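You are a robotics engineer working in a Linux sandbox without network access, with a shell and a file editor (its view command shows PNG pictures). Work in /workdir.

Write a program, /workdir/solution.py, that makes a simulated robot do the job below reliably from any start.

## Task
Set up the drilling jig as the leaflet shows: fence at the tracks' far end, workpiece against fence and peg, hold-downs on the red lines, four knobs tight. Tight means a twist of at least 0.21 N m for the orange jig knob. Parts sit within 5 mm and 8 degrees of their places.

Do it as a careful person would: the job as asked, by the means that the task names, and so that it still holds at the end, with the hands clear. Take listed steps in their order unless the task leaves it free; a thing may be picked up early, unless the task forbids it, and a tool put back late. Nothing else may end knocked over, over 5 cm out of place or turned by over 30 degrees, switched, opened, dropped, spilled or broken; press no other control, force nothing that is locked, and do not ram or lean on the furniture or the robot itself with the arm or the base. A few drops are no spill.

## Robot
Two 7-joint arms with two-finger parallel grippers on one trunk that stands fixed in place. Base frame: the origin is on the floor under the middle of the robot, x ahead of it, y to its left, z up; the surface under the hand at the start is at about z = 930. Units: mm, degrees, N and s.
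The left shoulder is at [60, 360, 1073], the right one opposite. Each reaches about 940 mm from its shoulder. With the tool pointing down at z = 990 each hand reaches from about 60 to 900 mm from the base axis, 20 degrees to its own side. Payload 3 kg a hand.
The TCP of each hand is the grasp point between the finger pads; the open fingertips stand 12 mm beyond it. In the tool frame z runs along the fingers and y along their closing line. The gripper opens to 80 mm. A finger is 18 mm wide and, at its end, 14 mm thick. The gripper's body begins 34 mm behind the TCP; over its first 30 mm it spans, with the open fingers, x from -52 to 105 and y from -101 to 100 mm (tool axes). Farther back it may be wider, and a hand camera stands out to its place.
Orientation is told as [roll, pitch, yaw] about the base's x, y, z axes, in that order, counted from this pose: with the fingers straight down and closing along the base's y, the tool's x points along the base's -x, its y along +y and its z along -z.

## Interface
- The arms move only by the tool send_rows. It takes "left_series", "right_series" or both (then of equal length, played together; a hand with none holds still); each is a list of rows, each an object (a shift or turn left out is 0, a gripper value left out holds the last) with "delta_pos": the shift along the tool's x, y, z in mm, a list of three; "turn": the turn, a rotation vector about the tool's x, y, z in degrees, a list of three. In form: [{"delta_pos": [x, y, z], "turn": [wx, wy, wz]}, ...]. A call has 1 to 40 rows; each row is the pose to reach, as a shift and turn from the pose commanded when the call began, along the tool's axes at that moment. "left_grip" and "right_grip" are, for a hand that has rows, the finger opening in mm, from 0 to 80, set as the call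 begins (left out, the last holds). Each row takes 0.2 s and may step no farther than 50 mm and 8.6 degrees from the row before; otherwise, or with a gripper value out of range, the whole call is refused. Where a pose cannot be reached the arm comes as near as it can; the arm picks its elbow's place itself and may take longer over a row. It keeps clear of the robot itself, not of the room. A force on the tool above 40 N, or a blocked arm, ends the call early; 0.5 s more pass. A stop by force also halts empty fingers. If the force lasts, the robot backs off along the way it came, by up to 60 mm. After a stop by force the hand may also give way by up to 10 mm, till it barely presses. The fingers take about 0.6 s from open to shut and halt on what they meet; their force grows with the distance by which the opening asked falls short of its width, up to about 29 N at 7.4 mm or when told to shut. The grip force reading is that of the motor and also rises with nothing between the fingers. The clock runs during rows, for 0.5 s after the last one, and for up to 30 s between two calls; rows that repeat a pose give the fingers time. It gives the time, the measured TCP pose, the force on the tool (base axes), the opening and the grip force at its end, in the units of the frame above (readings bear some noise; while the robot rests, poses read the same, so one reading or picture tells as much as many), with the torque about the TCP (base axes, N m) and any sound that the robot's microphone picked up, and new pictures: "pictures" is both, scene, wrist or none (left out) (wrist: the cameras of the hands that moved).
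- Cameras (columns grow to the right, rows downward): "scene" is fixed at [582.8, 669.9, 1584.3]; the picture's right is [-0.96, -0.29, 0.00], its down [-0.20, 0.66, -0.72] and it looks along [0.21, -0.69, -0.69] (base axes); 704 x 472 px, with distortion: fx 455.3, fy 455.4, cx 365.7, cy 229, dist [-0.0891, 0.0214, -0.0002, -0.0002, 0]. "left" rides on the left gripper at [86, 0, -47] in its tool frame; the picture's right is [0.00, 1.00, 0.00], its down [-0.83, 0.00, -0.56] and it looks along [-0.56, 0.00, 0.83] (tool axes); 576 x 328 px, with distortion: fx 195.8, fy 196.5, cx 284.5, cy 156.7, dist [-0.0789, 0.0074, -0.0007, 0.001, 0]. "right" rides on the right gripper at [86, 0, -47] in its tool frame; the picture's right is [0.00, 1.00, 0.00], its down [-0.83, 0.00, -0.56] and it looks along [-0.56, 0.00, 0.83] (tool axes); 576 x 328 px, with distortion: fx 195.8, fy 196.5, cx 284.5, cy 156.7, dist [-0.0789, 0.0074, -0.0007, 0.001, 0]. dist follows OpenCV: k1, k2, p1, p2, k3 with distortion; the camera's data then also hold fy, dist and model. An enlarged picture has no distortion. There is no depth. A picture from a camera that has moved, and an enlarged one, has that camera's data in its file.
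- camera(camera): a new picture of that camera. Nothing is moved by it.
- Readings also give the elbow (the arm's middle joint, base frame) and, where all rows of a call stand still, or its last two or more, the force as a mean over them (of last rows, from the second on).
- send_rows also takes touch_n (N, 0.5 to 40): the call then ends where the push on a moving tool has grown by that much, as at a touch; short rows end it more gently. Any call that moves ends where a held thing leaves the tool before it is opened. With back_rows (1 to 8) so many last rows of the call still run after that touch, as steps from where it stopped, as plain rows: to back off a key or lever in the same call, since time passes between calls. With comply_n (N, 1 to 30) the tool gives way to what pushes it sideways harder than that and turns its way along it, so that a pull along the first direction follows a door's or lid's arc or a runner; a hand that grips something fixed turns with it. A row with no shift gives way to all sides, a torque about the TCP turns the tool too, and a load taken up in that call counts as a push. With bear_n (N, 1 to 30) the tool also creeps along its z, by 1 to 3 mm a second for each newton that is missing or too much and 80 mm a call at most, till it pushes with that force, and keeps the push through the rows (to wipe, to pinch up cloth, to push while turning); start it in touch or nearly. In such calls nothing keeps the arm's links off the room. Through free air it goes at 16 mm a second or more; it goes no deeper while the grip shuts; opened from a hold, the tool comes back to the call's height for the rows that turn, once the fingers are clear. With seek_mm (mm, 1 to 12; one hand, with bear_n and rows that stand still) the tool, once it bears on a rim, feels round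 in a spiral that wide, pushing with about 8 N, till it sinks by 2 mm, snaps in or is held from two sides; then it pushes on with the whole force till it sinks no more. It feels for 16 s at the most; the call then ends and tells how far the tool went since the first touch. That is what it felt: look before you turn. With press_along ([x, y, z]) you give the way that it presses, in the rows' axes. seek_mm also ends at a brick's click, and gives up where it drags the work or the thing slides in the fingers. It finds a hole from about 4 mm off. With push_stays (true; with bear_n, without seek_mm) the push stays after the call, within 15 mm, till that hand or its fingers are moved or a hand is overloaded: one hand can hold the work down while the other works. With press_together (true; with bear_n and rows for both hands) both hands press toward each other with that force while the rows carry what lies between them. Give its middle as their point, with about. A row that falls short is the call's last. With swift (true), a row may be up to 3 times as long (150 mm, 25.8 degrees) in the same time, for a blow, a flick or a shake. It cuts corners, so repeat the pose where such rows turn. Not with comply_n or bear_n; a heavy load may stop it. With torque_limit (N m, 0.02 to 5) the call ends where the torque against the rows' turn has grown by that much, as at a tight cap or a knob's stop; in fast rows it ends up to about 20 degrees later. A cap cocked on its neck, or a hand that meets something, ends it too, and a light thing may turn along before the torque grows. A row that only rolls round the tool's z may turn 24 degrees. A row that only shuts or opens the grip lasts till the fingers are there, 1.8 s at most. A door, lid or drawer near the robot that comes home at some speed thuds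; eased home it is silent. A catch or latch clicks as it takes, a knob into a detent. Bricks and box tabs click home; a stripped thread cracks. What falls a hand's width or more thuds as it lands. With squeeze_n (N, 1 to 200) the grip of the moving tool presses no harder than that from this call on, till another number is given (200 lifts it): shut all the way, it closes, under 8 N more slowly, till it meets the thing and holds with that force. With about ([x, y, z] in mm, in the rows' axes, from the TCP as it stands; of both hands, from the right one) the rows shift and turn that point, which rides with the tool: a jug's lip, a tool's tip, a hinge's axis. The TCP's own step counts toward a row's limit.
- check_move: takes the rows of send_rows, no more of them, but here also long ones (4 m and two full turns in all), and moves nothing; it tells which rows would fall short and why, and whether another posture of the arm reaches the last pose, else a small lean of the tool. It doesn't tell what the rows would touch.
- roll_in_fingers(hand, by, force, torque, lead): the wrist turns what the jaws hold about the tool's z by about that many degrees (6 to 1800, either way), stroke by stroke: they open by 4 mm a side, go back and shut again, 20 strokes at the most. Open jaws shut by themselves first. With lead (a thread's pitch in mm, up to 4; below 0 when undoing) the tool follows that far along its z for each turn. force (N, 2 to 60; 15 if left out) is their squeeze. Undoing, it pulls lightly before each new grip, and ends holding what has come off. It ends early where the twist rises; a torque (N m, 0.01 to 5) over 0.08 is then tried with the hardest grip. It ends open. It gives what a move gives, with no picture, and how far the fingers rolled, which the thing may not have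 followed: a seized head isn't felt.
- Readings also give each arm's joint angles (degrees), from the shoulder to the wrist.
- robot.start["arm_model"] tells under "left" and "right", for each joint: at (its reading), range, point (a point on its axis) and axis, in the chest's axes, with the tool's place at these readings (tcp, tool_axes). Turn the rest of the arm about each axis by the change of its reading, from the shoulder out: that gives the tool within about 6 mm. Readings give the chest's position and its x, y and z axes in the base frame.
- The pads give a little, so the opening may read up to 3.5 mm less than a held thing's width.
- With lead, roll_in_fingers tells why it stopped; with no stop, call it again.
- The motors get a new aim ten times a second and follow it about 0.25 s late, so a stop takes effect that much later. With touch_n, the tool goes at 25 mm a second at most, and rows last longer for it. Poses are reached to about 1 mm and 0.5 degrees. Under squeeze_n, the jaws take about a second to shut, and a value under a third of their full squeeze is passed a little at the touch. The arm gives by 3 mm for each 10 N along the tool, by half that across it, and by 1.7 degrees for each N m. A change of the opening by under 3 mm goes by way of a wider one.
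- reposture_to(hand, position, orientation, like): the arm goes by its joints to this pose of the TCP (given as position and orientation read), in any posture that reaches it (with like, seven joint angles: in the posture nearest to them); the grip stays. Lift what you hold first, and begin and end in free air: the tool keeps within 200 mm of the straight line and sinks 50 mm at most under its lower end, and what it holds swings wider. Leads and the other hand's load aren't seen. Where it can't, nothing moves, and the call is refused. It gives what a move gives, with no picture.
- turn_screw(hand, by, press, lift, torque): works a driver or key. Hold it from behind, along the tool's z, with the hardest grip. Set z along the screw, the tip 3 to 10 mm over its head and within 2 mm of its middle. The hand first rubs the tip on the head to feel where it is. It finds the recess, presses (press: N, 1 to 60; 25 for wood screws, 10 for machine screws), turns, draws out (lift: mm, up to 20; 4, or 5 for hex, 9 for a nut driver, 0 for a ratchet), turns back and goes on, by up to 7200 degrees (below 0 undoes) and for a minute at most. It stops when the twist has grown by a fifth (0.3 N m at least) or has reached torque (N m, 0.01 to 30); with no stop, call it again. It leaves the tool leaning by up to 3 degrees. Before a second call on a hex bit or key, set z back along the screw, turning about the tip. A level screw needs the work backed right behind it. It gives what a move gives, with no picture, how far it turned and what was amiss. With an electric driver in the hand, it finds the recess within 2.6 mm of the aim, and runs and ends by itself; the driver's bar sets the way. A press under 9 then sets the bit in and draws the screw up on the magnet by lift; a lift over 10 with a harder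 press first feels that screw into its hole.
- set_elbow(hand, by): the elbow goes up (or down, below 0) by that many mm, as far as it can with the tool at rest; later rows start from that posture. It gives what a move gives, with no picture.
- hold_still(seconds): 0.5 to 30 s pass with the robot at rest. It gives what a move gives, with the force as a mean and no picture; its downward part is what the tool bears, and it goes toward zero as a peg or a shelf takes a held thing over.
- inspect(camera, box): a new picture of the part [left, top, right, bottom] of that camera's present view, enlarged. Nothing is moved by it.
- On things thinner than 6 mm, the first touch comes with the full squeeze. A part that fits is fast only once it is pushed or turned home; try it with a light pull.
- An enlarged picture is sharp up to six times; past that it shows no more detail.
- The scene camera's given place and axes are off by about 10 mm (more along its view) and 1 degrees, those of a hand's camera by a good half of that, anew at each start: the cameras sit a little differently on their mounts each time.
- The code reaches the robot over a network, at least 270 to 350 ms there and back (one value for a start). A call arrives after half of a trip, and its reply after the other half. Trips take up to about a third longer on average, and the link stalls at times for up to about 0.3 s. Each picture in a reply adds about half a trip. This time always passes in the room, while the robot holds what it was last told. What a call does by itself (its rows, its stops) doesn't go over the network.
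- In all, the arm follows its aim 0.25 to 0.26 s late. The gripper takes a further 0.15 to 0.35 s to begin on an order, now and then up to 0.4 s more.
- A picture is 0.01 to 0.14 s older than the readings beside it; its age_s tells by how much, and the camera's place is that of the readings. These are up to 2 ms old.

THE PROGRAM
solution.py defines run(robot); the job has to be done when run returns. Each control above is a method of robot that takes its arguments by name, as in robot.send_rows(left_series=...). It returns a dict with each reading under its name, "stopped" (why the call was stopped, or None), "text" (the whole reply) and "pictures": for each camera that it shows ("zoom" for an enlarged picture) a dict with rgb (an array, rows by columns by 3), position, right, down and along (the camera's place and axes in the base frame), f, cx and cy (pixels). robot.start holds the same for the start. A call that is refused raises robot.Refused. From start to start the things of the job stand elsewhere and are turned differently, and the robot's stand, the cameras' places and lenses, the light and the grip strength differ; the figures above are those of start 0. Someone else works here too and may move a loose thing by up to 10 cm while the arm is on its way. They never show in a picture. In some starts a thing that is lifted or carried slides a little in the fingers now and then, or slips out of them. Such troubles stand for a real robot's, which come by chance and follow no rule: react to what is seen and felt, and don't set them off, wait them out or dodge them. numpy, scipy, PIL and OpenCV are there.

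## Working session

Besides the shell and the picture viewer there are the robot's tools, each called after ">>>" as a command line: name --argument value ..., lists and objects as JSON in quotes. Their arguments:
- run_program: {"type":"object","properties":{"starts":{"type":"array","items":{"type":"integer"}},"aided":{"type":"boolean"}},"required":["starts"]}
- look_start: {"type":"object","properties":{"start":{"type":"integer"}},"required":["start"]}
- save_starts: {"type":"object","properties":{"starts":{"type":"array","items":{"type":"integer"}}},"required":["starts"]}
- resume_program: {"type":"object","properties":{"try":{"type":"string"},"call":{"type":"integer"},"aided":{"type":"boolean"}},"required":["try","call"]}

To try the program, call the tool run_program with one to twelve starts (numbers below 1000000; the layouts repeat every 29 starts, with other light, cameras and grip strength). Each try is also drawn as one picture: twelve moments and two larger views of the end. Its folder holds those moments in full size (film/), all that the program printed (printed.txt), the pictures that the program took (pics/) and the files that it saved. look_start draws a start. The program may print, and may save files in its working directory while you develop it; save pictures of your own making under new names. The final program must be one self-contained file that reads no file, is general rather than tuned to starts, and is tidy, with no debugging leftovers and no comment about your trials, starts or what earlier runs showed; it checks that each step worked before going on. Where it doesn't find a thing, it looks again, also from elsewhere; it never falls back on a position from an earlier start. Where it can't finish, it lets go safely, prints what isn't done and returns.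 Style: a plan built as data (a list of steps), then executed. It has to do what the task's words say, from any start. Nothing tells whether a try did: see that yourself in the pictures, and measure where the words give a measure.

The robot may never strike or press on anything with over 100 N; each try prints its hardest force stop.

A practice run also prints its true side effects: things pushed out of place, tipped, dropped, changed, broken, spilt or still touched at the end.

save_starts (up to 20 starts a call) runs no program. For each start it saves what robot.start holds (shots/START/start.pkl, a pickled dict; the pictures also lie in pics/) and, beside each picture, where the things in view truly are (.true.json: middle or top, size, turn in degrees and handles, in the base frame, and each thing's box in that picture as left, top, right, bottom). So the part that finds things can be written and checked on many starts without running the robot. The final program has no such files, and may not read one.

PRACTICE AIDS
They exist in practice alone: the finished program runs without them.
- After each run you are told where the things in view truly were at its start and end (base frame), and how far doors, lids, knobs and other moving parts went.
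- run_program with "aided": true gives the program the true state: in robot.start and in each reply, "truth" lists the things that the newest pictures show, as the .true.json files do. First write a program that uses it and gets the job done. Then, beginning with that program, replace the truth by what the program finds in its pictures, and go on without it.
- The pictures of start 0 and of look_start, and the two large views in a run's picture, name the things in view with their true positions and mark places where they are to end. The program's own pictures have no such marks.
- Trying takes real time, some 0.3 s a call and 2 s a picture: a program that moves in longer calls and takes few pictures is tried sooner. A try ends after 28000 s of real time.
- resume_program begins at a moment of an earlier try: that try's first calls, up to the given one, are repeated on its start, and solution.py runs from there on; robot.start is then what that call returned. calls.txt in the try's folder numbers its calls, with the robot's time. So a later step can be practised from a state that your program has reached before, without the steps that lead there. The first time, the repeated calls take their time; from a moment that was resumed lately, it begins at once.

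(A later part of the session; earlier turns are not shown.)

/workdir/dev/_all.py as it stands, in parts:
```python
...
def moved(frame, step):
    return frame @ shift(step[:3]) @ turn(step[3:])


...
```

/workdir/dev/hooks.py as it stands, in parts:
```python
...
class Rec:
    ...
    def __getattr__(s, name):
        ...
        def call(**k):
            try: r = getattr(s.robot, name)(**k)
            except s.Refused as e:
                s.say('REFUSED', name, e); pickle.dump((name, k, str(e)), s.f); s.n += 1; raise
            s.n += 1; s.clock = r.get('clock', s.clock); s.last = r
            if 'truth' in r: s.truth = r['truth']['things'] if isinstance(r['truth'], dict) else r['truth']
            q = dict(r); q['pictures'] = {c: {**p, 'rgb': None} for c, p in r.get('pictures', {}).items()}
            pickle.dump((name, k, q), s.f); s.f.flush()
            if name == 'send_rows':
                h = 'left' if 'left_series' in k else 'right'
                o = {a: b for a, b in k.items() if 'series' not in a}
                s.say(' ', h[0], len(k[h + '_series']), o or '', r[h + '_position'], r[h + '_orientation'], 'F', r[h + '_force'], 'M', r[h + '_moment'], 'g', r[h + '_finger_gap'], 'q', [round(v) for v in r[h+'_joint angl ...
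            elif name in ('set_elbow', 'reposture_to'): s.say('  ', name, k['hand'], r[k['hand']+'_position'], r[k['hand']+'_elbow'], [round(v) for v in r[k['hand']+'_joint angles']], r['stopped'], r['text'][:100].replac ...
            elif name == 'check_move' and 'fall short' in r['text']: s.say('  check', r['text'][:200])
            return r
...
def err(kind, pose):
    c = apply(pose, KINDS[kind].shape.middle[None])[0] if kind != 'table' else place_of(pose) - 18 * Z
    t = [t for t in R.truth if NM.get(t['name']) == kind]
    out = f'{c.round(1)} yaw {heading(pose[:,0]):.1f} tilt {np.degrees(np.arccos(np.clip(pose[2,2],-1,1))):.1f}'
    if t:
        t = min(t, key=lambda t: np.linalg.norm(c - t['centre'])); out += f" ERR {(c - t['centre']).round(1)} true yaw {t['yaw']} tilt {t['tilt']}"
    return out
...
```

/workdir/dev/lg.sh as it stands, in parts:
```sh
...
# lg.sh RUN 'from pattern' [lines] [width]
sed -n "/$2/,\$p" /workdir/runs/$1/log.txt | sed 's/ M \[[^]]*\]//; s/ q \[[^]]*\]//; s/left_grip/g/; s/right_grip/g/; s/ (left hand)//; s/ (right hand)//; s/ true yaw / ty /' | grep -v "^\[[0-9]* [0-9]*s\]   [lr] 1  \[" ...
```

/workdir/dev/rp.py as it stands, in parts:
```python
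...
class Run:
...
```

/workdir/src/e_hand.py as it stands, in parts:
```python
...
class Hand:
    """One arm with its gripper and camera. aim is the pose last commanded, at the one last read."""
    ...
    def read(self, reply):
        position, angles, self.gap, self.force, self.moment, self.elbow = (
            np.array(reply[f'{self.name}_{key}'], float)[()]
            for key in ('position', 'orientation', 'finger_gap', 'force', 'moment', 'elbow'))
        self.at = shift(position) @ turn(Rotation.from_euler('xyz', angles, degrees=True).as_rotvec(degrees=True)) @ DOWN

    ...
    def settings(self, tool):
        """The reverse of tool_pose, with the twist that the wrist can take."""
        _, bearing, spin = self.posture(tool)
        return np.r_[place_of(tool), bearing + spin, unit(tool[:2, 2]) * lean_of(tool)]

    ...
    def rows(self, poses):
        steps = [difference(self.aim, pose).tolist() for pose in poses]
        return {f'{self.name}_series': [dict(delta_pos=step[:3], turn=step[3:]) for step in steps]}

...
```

```bash
cd /workdir && sed -n '/=== STEP 4/,/TROUBLE/p' runs/017_start2/log.txt | grep -v "refit\|locate \|confirm" | sed 's/ q \[[^]]*\]//; s/left_grip/g/; s/right_grip/g/; s/ (left hand)//; s/ true yaw / ty /' | sed -n '/PICK knob left/,$p' | grep -v "'g': 44" | cut -c1-200
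```

```text
[236 460s] PICK knob left cost 4.6 lean 20>20 final True tcp [ 0.    2.39 22.08]
[237 464s]   l 5 {'g': 42.8} [635.8, -58.8, 1029.6] [-0.2, -20.1, -29.7] F [0.7, -0.1, 0.0] M [0.0, -0.01, 0.01] g 42.8  
[239 468s]   l 8 {'touch_n': 5} [636.0, -60.3, 1000.0] [-0.2, -20.1, -29.7] F [0.2, -0.6, 0.1] M [-0.02, -0.01, 0.01] g 42.8  
[240 469s]   l 1  [638.1, -59.5, 1000.0] [-0.2, -20.1, -29.7] F [0.5, -0.6, -0.1] M [-0.01, 0.02, 0.04] g 42.8  
[241 470s]   l 1 {'g': 0.0} [637.8, -59.2, 999.9] [0.2, -19.8, -29.8] F [0.3, -0.6, -0.4] M [0.02, 0.01, -0.01] g 29.4  
[242 474s]   l 11  [791.7, 40.2, 1048.6] [0.3, -19.9, 30.0] F [-0.3, -0.3, -0.3] M [-0.02, 0.0, 0.01] g 29.4  
[242 474s] load before knob [ 794.    41.6 1037.8] yaw 120.1 tilt 0.3 ERR [-0.   0.6 -0.2] ty -60.0 tilt 0
[243 474s] load knob [0.58 0.6 ] slid [-0.21 -0.03  0.18 -0.12  0.04 -0.01] [ 794.1   41.4 1037.9] yaw 120.1 tilt 0.3 ERR [ 0.1  0.4 -0.1] ty -60.0 tilt 0
[244 476s]   l 3  [790.4, 39.5, 1040.8] [0.3, -19.9, 29.9] F [0.3, 0.2, 0.9] M [0.03, 0.0, 0.01] g 29.4  
[245 477s]   l 1  [791.7, 39.8, 1041.1] [0.4, -19.4, 29.9] F [0.1, -0.1, 0.0] M [0.03, -0.01, -0.02] g 29.4  
[245 477s] MARK above
[246 479s]   l 7 {'touch_n': 2.5} [791.8, 39.1, 1037.8] [0.4, -19.4, 29.9] F [0.3, 0.0, 0.9] M [-0.01, 0.0, 0.0] g 29.4 stopped in row 6: TOUCH 
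[246 479s] lower left 0.7
[247 481s]   l 5  [791.4, 40.0, 1037.8] [0.1, -19.6, 0.2] F [0.2, -0.6, -0.2] M [-0.02, 0.0, -0.02] g 29.4  
[248 481s] turned 30 [([794.0, 40.0, 1027.0], -90.0, 0)]
[249 483s]   l 3  [791.4, 39.9, 1038.5] [0.2, -19.5, 0.3] F [-0.8, 0.5, -4.1] M [0.01, -0.01, 0.0] g 29.4  
[250 483s] pulled [-0.8  0.5 -4.1] [([794.0, 40.0, 1027.0], -90.0, 0)]
[251 485s]   l 2  [790.6, 39.9, 1038.5] [0.2, -19.7, 0.3] F [0.7, -0.2, -0.8] M [-0.03, -0.05, 0.01] g 29.4  
[252 487s]   l 5  [791.1, 41.0, 1038.0] [0.2, -19.7, -30.3] F [-0.2, -1.4, 0.4] M [-0.1, -0.01, 0.01] g 29.4  
[253 487s] turned 60 [([793.0, 40.0, 1027.0], -120.0, 0)]
[254 489s]   l 3  [791.9, 40.9, 1038.2] [0.2, -19.5, -30.2] F [-0.8, -1.3, -2.0] M [-0.03, 0.04, 0.02] g 29.4  
[255 489s] pulled [-0.8 -1.3 -2. ] [([794.0, 40.0, 1027.0], -120.0, 0)]
[256 491s]   l 2  [791.8, 41.1, 1038.2] [0.2, -19.7, -30.1] F [-0.4, -2.1, -1.1] M [-0.12, -0.03, -0.01] g 29.4  
[257 492s]   l 5  [792.1, 42.6, 1037.8] [0.1, -19.9, -59.8] F [0.2, -2.0, 0.1] M [-0.15, 0.05, 0.01] g 29.4  
[258 492s] turned 90 [([793.0, 40.0, 1027.0], -150.0, 0)]
[259 495s]   l 3  [791.8, 42.6, 1038.1] [0.2, -20.0, -59.7] F [0.6, -2.3, -0.4] M [-0.17, 0.0, 0.0] g 29.4  
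[260 495s] pulled [ 0.6 -2.3 -0.4] [([793.0, 40.0, 1027.0], -150.0, 0)]
[261 497s]   l 2  [791.9, 42.4, 1038.1] [0.3, -19.9, -59.7] F [0.6, -1.6, -1.2] M [-0.08, 0.01, 0.0] g 29.4  
[262 499s]   l 5  [793.4, 42.9, 1037.8] [0.5, -20.0, -90.0] F [1.0, -3.3, -0.2] M [-0.16, -0.05, 0.01] g 29.4  
[263 499s] turned 120 [([793.0, 41.0, 1027.0], -180.0, 0)]
[264 501s]   l 3  [793.5, 42.6, 1038.0] [0.4, -19.8, -89.9] F [-0.3, -0.2, -3.1] M [-0.04, 0.04, 0.03] g 29.4  
[265 501s] pulled [-0.3 -0.2 -3.1] [([794.0, 40.0, 1027.0], -180.0, 0)]
[266 503s]   l 2  [793.5, 42.5, 1037.9] [0.5, -19.8, -89.9] F [0.4, -0.1, -1.0] M [-0.01, 0.04, 0.01] g 29.4  
[268 508s]   l 7 {'torque_limit': 0.12, 'swift': True, 'g': 0.0} [793.2, 42.6, 1037.5] [0.3, -19.8, -90.1] F [-1.3, -0.8, 2.1] M [-0.07, 0.06, 0.0] g 29.6  
[269 508s] stroke 0 [-0.07  0.06  0.  ] [-1.3 -0.8  2.1] [([793.0, 41.0, 1026.0], 61.0, 0)]
[271 514s]   l 7 {'torque_limit': 0.12, 'swift': True, 'g': 0.0} [793.5, 42.3, 1037.3] [0.4, -19.9, -90.2] F [0.3, -3.5, 0.2] M [-0.21, 0.02, 0.02] g 29.3  
[272 514s] stroke 1 [-0.21  0.02  0.02] [ 0.3 -3.5  0.2] [([794.0, 40.0, 1026.0], -60.0, 0)]
[274 520s]   l 7 {'torque_limit': 0.12, 'swift': True, 'g': 0.0} [793.3, 42.6, 1036.4] [0.6, -19.8, -90.0] F [0.8, -2.7, 0.7] M [-0.21, -0.05, 0.04] g 29.4  
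[275 520s] stroke 2 [-0.21 -0.05  0.04] [ 0.8 -2.7  0.7] [([793.0, 41.0, 1025.0], -179.0, 1)]
[277 525s]   l 7 {'torque_limit': 0.12, 'swift': True, 'g': 0.0} [793.0, 43.2, 1036.2] [0.5, -19.7, -90.2] F [0.1, -1.5, 0.9] M [-0.13, 0.04, -0.04] g 29.7  
[278 525s] stroke 3 [-0.13  0.04 -0.04] [ 0.1 -1.5  0.9] [([793.0, 40.0, 1025.0], 61.0, 0)]
[280 531s]   l 7 {'torque_limit': 0.12, 'swift': True, 'g': 0.0} [792.6, 43.1, 1035.4] [0.5, -20.2, -90.1] F [-1.7, -3.0, -0.4] M [-0.14, 0.04, 0.04] g 29.5  
[281 531s] stroke 4 [-0.14  0.04  0.04] [-1.7 -3.  -0.4] [([793.0, 41.0, 1025.0], -60.0, 1)]
[283 538s]   l 7 {'torque_limit': 0.12, 'swift': True, 'g': 0.0} [793.3, 42.1, 1035.1] [0.7, -19.9, -90.2] F [-0.5, -2.3, -0.1] M [-0.18, 0.03, -0.04] g 29.6  
[284 538s] stroke 5 [-0.18  0.03 -0.04] [-0.5 -2.3 -0.1] [([793.0, 41.0, 1024.0], -180.0, 0)]
[286 543s]   l 7 {'torque_limit': 0.12, 'swift': True, 'g': 0.0} [792.7, 42.9, 1034.5] [0.9, -19.7, -90.4] F [0.7, -2.8, 0.4] M [-0.23, 0.0, -0.01] g 29.7  
[287 543s] stroke 6 [-0.23  0.   -0.01] [ 0.7 -2.8  0.4] [([793.0, 41.0, 1024.0], 60.0, 0)]
[289 549s]   l 7 {'torque_limit': 0.12, 'swift': True, 'g': 0.0} [793.0, 41.8, 1034.5] [0.7, -19.8, -90.3] F [-0.8, -2.6, 0.4] M [-0.16, 0.04, 0.04] g 29.3  
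[290 549s] stroke 7 [-0.16  0.04  0.04] [-0.8 -2.6  0.4] [([793.0, 41.0, 1023.0], -60.0, 0)]
[292 555s]   l 7 {'torque_limit': 0.12, 'swift': True, 'g': 0.0} [792.5, 42.4, 1033.9] [0.9, -19.9, -90.4] F [-0.7, -3.2, 1.1] M [-0.21, -0.01, 0.04] g 29.6  
[293 555s] stroke 8 [-0.21 -0.01  0.04] [-0.7 -3.2  1.1] [([793.0, 41.0, 1023.0], -180.0, 1)]
[295 561s]   l 7 {'torque_limit': 0.12, 'swift': True, 'g': 0.0} [793.3, 42.3, 1034.0] [0.5, -19.9, -90.2] F [-0.6, -2.9, 0.7] M [-0.18, 0.02, 0.03] g 29.6  
[296 561s] stroke 9 [-0.18  0.02  0.03] [-0.6 -2.9  0.7] [([793.0, 41.0, 1023.0], 60.0, 1)]
[298 567s]   l 7 {'torque_limit': 0.12, 'swift': True, 'g': 0.0} [792.0, 42.4, 1033.2] [0.7, -19.9, -90.1] F [-0.5, -2.8, -0.2] M [-0.16, 0.01, 0.04] g 29.3  
[299 567s] stroke 10 [-0.16  0.01  0.04] [-0.5 -2.8 -0.2] [([792.0, 41.0, 1022.0], -60.0, 0)]
[301 573s]   l 7 {'torque_limit': 0.12, 'swift': True, 'g': 0.0} [793.0, 42.7, 1032.6] [0.7, -20.2, -90.2] F [0.5, -4.1, -0.2] M [-0.27, -0.05, -0.02] g 29.6  
[302 573s] stroke 11 [-0.27 -0.05 -0.02] [ 0.5 -4.1 -0.2] [([793.0, 42.0, 1022.0], 180.0, 2)]
[304 584s]   l 31 {'torque_limit': 0.12, 'swift': True, 'g': 0.0} [793.3, 43.2, 1032.1] [0.7, -20.0, -90.3] F [-0.9, -3.6, 0.1] M [-0.22, 0.01, 0.04] g 29.3  
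[305 584s] stroke 12 [-0.22  0.01  0.04] [-0.9 -3.6  0.1] [([793.0, 41.0, 1022.0], 60.0, 1)]
[307 596s]   l 31 {'torque_limit': 0.12, 'swift': True, 'g': 0.0} [792.9, 42.9, 1031.8] [0.4, -19.9, -90.0] F [-0.3, -4.0, -0.4] M [-0.23, -0.02, -0.01] g 29.7  
[308 596s] stroke 13 [-0.23 -0.02 -0.01] [-0.3 -4.  -0.4] [([793.0, 42.0, 1021.0], -60.0, 1)]
[310 606s]   l 31 {'torque_limit': 0.12, 'swift': True, 'g': 0.0} [792.4, 42.3, 1031.3] [0.4, -19.7, -90.0] F [-5.7, -3.0, 0.5] M [-0.05, -0.07, 0.09] g 29.3  
[311 606s] stroke 14 [-0.05 -0.07  0.09] [-5.7 -3.   0.5] [([792.0, 41.0, 1021.0], -180.0, 0)]
[313 612s]   l 31 {'torque_limit': 0.12, 'swift': True, 'g': 0.0} [791.4, 40.3, 1031.2] [0.3, -19.7, 22.5] F [2.4, -1.8, -0.1] M [0.02, -0.15, -0.13] g 29.4 stopped in row 4: the torque grew by the am
[313 612s] TROUBLE the left hand did not get there: stopped in row 4: the torque grew by the amount asked; the commanded pose is now the measured one
```

```bash
cd /workdir/dev; python3 - <<'E'
import rp
from rp import *
r=Run('017_start3'); 
for k in (113,114):
    c=r.calls[k]; h=Hand(r,'left',1)
    j=k-1
    while 'left_position' not in r.calls[j][2]: j-=1
    h.read(r.calls[j][2]); print(h.settings(h.at))
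    for x in c[1]['left_series']: print('  ',h.settings(moved(h.at,np.r_[x['delta_pos'],x['turn']])).round(0))
    print(c[2]['text'].replace('\n',' | ')[:1200])
E
```

```text
[ 635.    169.   1063.4   -60.27   -7.46   12.67]
   [ 635.  169. 1063.  -60.   -7.   13.]
   [ 631.  171. 1057.  -54.   -6.   11.]
   [ 626.  174. 1051.  -47.   -4.   10.]
   [ 622.  176. 1045.  -40.   -2.    8.]
   [ 618.  179. 1039.  -33.    0.    7.]
   [ 613.  181. 1033.  -27.    2.    5.]
   [ 609.  184. 1027.  -20.    4.    4.]
   [ 605.  186. 1021.  -13.    6.    3.]
   [ 600.  189. 1015.   -7.    8.    1.]
   [ 596.  191. 1009.    0.   10.   -0.]
   [ 596.  191. 1009.    0.   10.   -0.]
clock: 193.5 | left_position: [599.2, 187.0, 1028.6] | left_orientation: [-0.5, -11.6, -0.2] | left_force: [0.9, -4.1, 32.4] | left_moment: [0.16, -0.35, -0.2] | left_finger_gap: 0.0 | left_grip_force: 24.6 | left_joint angles: [26.6, 1.0, -8.3, 127.3, -4.5, 40.6, 21.2] | left_elbow: [144.5, 331.8, 1386.6] | right_position: [398.0, -419.1, 1120.8] | right_orientation: [0.0, 0.1, 0.0] | right_force: [0.1, -0.3, 0.6] | right_moment: [0.03, 0.02, -0.02] | right_finger_gap: 79.8 | right_grip_force: 0.1 | right_joint angles: [-31.4, -41.1, 17.9, 147.0, 12.1, 73.1, -21.3] | right_elbow: [-53.7, -261.7, 1359.5] | left joints allow a turn about the tool's z of: [230.0, -90.0] | chest position: [-0.6, -0.3, 1073.0] | chest axes: [[1.0, 0.0, 0.0006], [0.0, 1.0, 0.0004], [-0.0006, -0.0004, 1.0]]
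[ 599.2   187.   1028.6    -0.25   11.6    -0.54]
   [ 599.  187. 1029.   -0.   12.   -1.]
   [ 611.  188. 1037.   -0.    5.   -0.]
   [ 623.  189. 1046.   -0.   -2.   -0.]
   [ 634.  190. 1054.   -0.   -8.   -0.]
   [ 646.  192. 1063.   -0.  -15.    0.]
   [ 646.  192. 1063.   -0.  -15.    0.]
clock: 196.9 | left_position: [645.5, 195.9, 1043.3] | left_orientation: [0.4, 16.8, 0.1] | left_force: [0.4, 0.7, 0.1] | left_moment: [-0.04, -0.02, 0.01] | left_finger_gap: 80.3 | left_grip_force: 0.1 | left_joint angles: [21.5, 22.2, -8.4, 90.1, 6.7, 84.4, 11.6] | left_elbow: [247.8, 298.0, 1335.4] | right_position: [398.6, -418.9, 1120.8] | right_orientation: [0.0, 0.1, 0.0] | right_force: [-1.2, -0.3, 0.0] | right_moment: [0.0, -0.03, -0.02] | right_finger_gap: 79.8 | right_grip_force: 0.1 | right_joint angles: [-31.4, -41.1, 17.9, 147.0, 12.1, 73.1, -21.3] | right_elbow: [-53.7, -261.7, 1359.5] | left joints allow a turn about the tool's z of: [230.0, -110.0] | chest position: [0.1, 0.1, 1073.1] | chest axes: [[1.0, 0.0, 0.0], [0.0, 1.0, -0.0001], [0.0, 0.0001, 1.0]]
```

View /workdir/runs/017_start3/film.png

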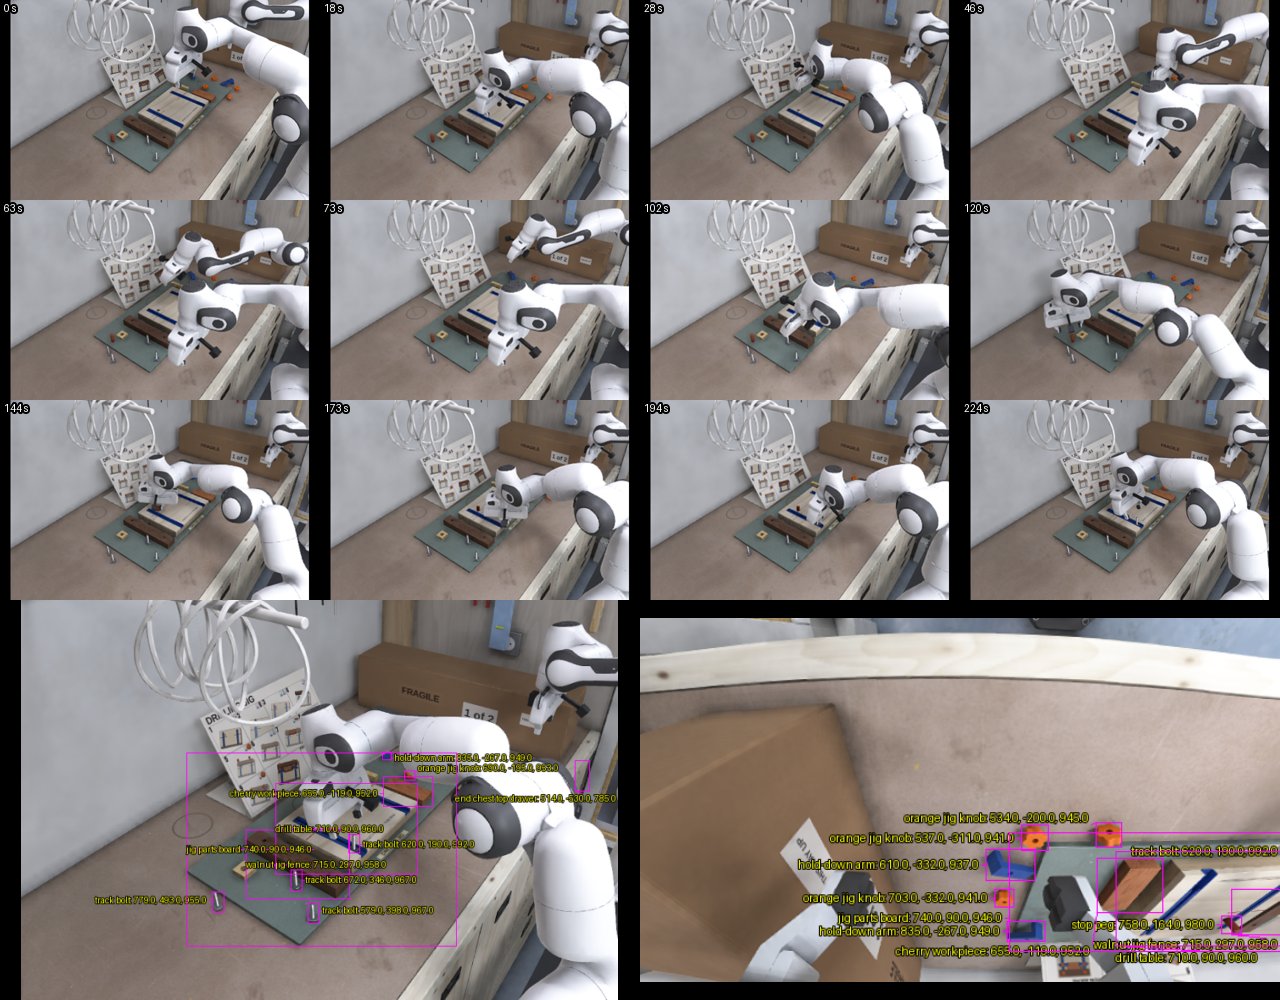

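```bash
cd /workdir; wc -l src/*.py dev/*.py
```

```text
   186 src/a_geometry.py
   104 src/b_parts.py
   297 src/c_vision.py
   104 src/d_room.py
   186 src/e_hand.py
   258 src/f_cell.py
   123 src/g_plan.py
   274 src/h_skills.py
   102 src/i_run.py
  1728 dev/_all.py
     6 dev/build.py
    66 dev/cal0.py
    18 dev/cal1.py
    13 dev/cal2.py
    26 dev/cal3.py
    36 dev/fing.py
    67 dev/gather.py
    94 dev/hooks.py
    64 dev/lib0.py
    11 dev/mont.py
    44 dev/off.py
    62 dev/rp.py
    10 dev/t1.py
     9 dev/t10.py
    15 dev/t11.py
    22 dev/t12.py
     5 dev/t13.py
    21 dev/t14.py
    13 dev/t15.py
    11 dev/t16.py
    16 dev/t2.py
    13 dev/t3.py
    32 dev/t4.py
    18 dev/t5.py
    53 dev/t6.py
    33 dev/t7.py
    22 dev/t8.py
    11 dev/t9.py
    20 dev/tri.py
    17 dev/truth.py
  4210 total
```

```bash
cd /workdir; cat src/a_geometry.py src/b_parts.py
```

```text
"""Set up the drilling jig with two arms: peg, bolts, fence, workpiece, hold-downs and knobs.

Parts are found by fitting their outlines to hand-camera pictures. A planner picks hand and
grip, and sets a part down on the table for a new grip where one grip can't do the whole move.
Units are mm, degrees and N; a pose is a 4 x 4 matrix.
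"""
import functools
import itertools
from dataclasses import dataclass, field

import cv2
import numpy as np
from scipy.ndimage import gaussian_filter1d, maximum_filter1d
from scipy.spatial.transform import Rotation

X, Y, Z = np.eye(3)


class Trouble(Exception):
    """Something didn't work; the step may be tried again."""


# ---------------------------------------------------------------- poses

def shift(*offset):
    pose = np.eye(4)
    pose[:3, 3] = np.ravel(offset)
    return pose


def turn(vector, about=(0, 0, 0)):
    """Turn by a rotation vector round a point."""
    pose = np.eye(4)
    pose[:3, :3] = cv2.Rodrigues(np.radians(np.asarray(vector, float)))[0]
    pose[:3, 3] = about - pose[:3, :3] @ about
    return pose


def inverse(pose):
    return np.linalg.inv(pose)


def place_of(pose):
    return pose[..., :3, 3]


def apply(pose, points):
    return points @ np.swapaxes(pose[..., :3, :3], -1, -2) + pose[..., None, :3, 3]


def difference(a, b):
    """Shift and rotation vector from pose a to pose b, in a's axes."""
    step = inverse(a) @ b
    return np.r_[place_of(step), Rotation.from_matrix(step[:3, :3]).as_rotvec(degrees=True)]


def distance(a, b):
    """How far two poses lie apart, in mm and in degrees."""
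    return np.linalg.norm(difference(a, b).reshape(2, 3), axis=1)


def unit(v):
    return v / np.maximum(np.linalg.norm(v, axis=-1, keepdims=True), 1e-9)


def dot(a, b):
    return (a * b).sum(-1)


def wrap(angle):
    return (angle + 180) % 360 - 180


def heading(v):
    return np.degrees(np.arctan2(v[..., 1], v[..., 0]))


def lean_of(pose):
    """Angle between a pose's z and the vertical, up or down."""
    return np.degrees(np.arccos(np.clip(abs(pose[..., 2, 2]), 0, 1)))


def grid(*axes):
    return np.array(list(itertools.product(*axes)), float)


def span(half, step):
    count = int(half / step + 1e-6)
    return np.arange(-count, count + 1) * step


# ---------------------------------------------------------------- shapes

def rectangle(x0, x1, y0, y1):
    return np.array([(x0, y0), (x1, y0), (x1, y1), (x0, y1)], float)


def circle(radius, x=0, y=0, corners=24):
    """Polygon with that radius, which may be a function of the angle."""
    angle = np.arange(corners) * 2 * np.pi / corners
    radius = radius(angle) if callable(radius) else radius
    return np.c_[x + radius * np.cos(angle), y + radius * np.sin(angle)]


def sides(polygon):
    along = np.roll(polygon, -1, 0) - polygon
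    return along, unit(np.c_[along[:, 1], -along[:, 0]])


class Shape:
    """A thing made of prisms along its z, as edge points and as convex blocks."""

    def __init__(self, tone=None, pitch=3.0, bevel=0.0):
        self.tone, self.pitch, self.bevel = tone, pitch, bevel
        self.edges = np.zeros((0, 4, 3))      # point, direction and the two faces' normals
        self.smooth = np.zeros(0, bool)       # an edge only where it is the contour
        self.tones = np.zeros(0, int)
        self.blocks, self.planes = [], np.zeros((0, 14, 4))

    def line(self, a, b, first, second, smooth=False, tone=None):
        a, b = np.array(a, float), np.array(b, float)
        count = max(1, round(np.linalg.norm(b - a) / self.pitch))
        inset = self.bevel * np.add(first, second) * (1 - np.dot(first, second))
        rows = [(a - inset + (b - a) * (k + .5) / count, unit(b - a), first, second) for k in range(count)]
        self.edges = np.r_[self.edges, rows]
        self.smooth = np.r_[self.smooth, [smooth] * count]
        self.tones = np.r_[self.tones, [TONES.index(tone or self.tone)] * count]
        return self

    def ring(self, polygon, z, face, rim=1):
        """Edges round a face; with rim = 0 they lie flat in it, as round a hole."""
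        for a, along, out in zip(polygon, *sides(polygon)):
            self.line((*a, z), (*(a + along), z), face, (*out, 0) if rim else face)
        return self

    def block(self, polygon, z0, z1):
        """A convex piece that hides what lies behind it and is in the hand's way."""
        self.blocks.append(np.array([(*p, z) for z in (z0, z1) for p in polygon], float))
        polygon = polygon[::int(np.ceil(len(polygon) / 12))]
        out = sides(polygon)[1]
        planes = np.r_[np.c_[out, 0 * out[:, 0], dot(out, polygon)], [(0, 0, 1, z1), (0, 0, -1, -z0)]]
        self.planes = np.r_[self.planes, [np.resize(planes, (14, 4))]]
        return self

    def prism(self, polygon, z0, z1, cores=None, lid=True):
        self.ring(polygon, z0, -Z)
        if lid:
            self.ring(polygon, z1, Z)
        out = np.c_[sides(polygon)[1], 0 * polygon[:, 0]]
        for corner, first, second in zip(polygon, np.roll(out, 1, 0), out):
            if np.cross(first, second)[2] > 0:
                self.line((*corner, z0), (*corner, z1), first, second, first @ second > .8)
        for core in cores or [polygon]:
            self.block(core, z0, z1)
        return self

    def stripe(self, a, b, half, tone):
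        """The two long edges of a coloured stripe in an upper face."""
        across = unit(np.cross(Z, np.subtract(b, a)))
        for out in (across, -across):
            self.line(a + half * out, b + half * out, Z, out, tone=tone)
        return self

    @property
    def corners(self):
        return np.concatenate(self.blocks)

    @property
    def middle(self):
        return (self.corners.min(0) + self.corners.max(0)) / 2

    def crossed(self, origin, points, near, far):
        """Which rays from origin run through the shape between near and far mm past the points."""
        rays = unit(points - origin)
        normals, limits = self.planes[..., :3], self.planes[..., 3] - .35
        rate = np.einsum('nj,bkj->nbk', rays, normals)
        room = limits - np.einsum('nj,bkj->nbk', points, normals)
        depth = room / np.where(abs(rate) < 1e-9, 1e-9, rate)
        enter = np.where(rate < -1e-9, depth, near).max(2, initial=near)
        leave = np.where(rate < -1e-9, far, depth).min(2, initial=far)
        return (enter < leave).any(1)

    def depth(self, points):
        """How deep points lie inside; below 0 outside."""
        room = self.planes[..., 3] - np.einsum('...j,bkj->...bk', points, self.planes[..., :3])
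        return room.min(-1).max(-1)


# ---------------------------------------------------------------- the jig's measures
# The table's frame lies in the middle of its top, x along the tracks toward their far end.
# A part's frame lies in the middle of its foot, z up as it stands in the jig.

# A material's hues (red against green, green against blue) beside the table top's: from, to, width.
HUES = dict(blue=((-.22, -.38), (-.8, -1.1), .2), orange=((.47, .36), (.72, 1.1), .11), red=((.55, .08), (.8, .2), .14),
            cherry=((.28, .14), (.37, .22), .07), walnut=((.15, .03), (.22, .09), .05),
            steel=((-.075, -.125), (-.035, -.11), .035))
TONES = [None, *HUES]
BENCH, BOARD, TRACK_FLOOR = -48, -36, -10.5
TRACK_Y, TRACK_ENTRY, TRACK_END, RED_LINE = 100, -120, 97.5, 20
PEG_HOLE, PEG_DEPTH = (48, 73.3), 20
BOLT_LENGTH, BOLT_HEAD, PITCH, CLAMP_HEIGHT = 49, 12, 1.25, 32
FAR_END = TRACK_END - BOLT_HEAD


def table_shape():
    shape = Shape(pitch=6).prism(rectangle(-120, 120, -150, 150), BOARD, 0)
    shape.ring(circle(8.4, *PEG_HOLE, 12), 0, Z, rim=0)
    for y in (TRACK_Y, -TRACK_Y):
        shape.stripe((TRACK_ENTRY + 2, y, 0), (TRACK_END - 2, y, 0), 13, 'blue')
        for side in (1, -1):
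            shape.stripe((RED_LINE, y + side * 15, .2), (RED_LINE, y + side * 47, .2), 1.28, 'red')
            shape.line((TRACK_END, y + side * 7, 0), (TRACK_END, y + side * 13, 0), Z, X, tone='blue')
    return shape


def knob_shape():
    star = circle(lambda a: 15.6 - 1.75 * np.cos(6 * a), corners=72)
    cores = [star[np.add.outer([k, k + 24, k + 48], [-3, -1, 1, 3]).ravel()] for k in (6, 18)]
    shape = Shape('orange', 3, .1).prism(star, 8.5, 21.9, cores).prism(circle(10), 0, 8.5)
    return shape.ring(circle(4.7, corners=12), 21.9, Z, rim=0).ring(circle(4.4, corners=12), 0, -Z, rim=0)


def bolt_shape():
    head = np.array([(12, -6.6), (12, 6.6), (9.1, 9.5), (-9.1, 9.5), (-12, 6.6), (-12, -6.6), (-9.1, -9.5), (9.1, -9.5)])
    shape = Shape(None, 2.5, .15).prism(head, 0, 5.9).prism(circle(3.88, corners=16), 5.9, BOLT_LENGTH - 1, lid=False)
    return shape.ring(circle(3.15, corners=16), BOLT_LENGTH + .1, Z)


def hold_down_shape():
    shape = Shape('blue', 3, .1).prism(rectangle(-32, 49.8, -12, 12), 19.8, 31.7)
    shape.prism(rectangle(-32, -20.3, -12, 12), .2, 19.8)
    return shape.ring(circle(5.05, corners=12), 31.7, Z, rim=0).ring(circle(5.05, corners=12), 19.8, -Z, rim=0)


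def fence_shape():
    shape = Shape('walnut', 6, .3).prism(rectangle(-25, 25, -140, 140), 0, 32)
    for y, (z, face) in itertools.product((TRACK_Y, -TRACK_Y), ((32, Z), (0, -Z))):
        shape.ring(circle(5.2, 0, y, 12), z, face, rim=0)
    return shape


def table_markings():
    """The table's sides, tracks and red lines, which have the colours of parts."""
    shape = Shape()
    for side in (1, -1):
        shape.block(rectangle(-120, 120, side * 150 - .5, side * 150 + .5), BOARD, 0)
        shape.block(rectangle(side * 120 - .5, side * 120 + .5, -150, 150), BOARD, 0)
        shape.block(rectangle(TRACK_ENTRY, TRACK_END, side * TRACK_Y - 13, side * TRACK_Y + 13), -1, 0)
        shape.block(rectangle(RED_LINE - 1.3, RED_LINE + 1.3, side * TRACK_Y - 48, side * TRACK_Y + 48), -1, 0)
    return shape


TABLE, MARKINGS = table_shape(), table_markings()


@dataclass
class Kind:
    shape: Shape
    tone: str
    count: int
    rests: list        # (how it can lie, the yaws worth trying)
    doubt: float = .12  # how much better a leaning pose must fit than a flat one

    @property
    def size(self):
        return np.linalg.norm(np.ptp(self.shape.corners, axis=0))


def lying(vector, period, step):
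    return turn(np.array(vector, float)), np.arange(0, period, step)


KINDS = dict(
    fence=Kind(fence_shape(), 'walnut', 1, [lying(0 * Z, 180, 3)]),
    work=Kind(Shape('cherry', 5, .4).prism(rectangle(-28, 28, -65, 65), 0, 20), 'cherry', 1, [lying(0 * Z, 180, 5)]),
    hold=Kind(hold_down_shape(), 'blue', 2,
              [lying(pitch * Y, 360, 10) for pitch in (25, 12, 0, -16, -90)] +
              [lying(roll * X, 360, 10) for roll in (30, -30, 60, -60, 90, -90, 180)], .02),
    knob=Kind(knob_shape(), 'orange', 4, [lying(0 * Z, 60, 12), lying(180 * X, 60, 12), lying(90 * Y, 360, 12)]),
    peg=Kind(Shape('red', 2.5, .4).prism(circle(8), 0, 45), 'red', 1, [lying(0 * Z, 1, 1), lying(90 * Y, 180, 10)]),
    bolt=Kind(bolt_shape(), 'steel', 4, [lying(0 * Z, 180, 12), lying(98 * X, 360, 9), lying(101 * Y, 360, 9)]))


@functools.lru_cache(32)
def gripper_shape(gap):
    shape = Shape().block(rectangle(-30, 30, -101, 101), -100, -34)
    for side in (1, -1):
        for x, y0, y1, z0, z1 in ((10, 0, 15, -8, 12.5), (11, 3, 21, -21, -8), (12, 0, 28, -34, -21)):
            shape.block(rectangle(-x, x, *sorted(side * (gap / 2 + np.array([y0, y1])))), z0, z1)
    return shape
```

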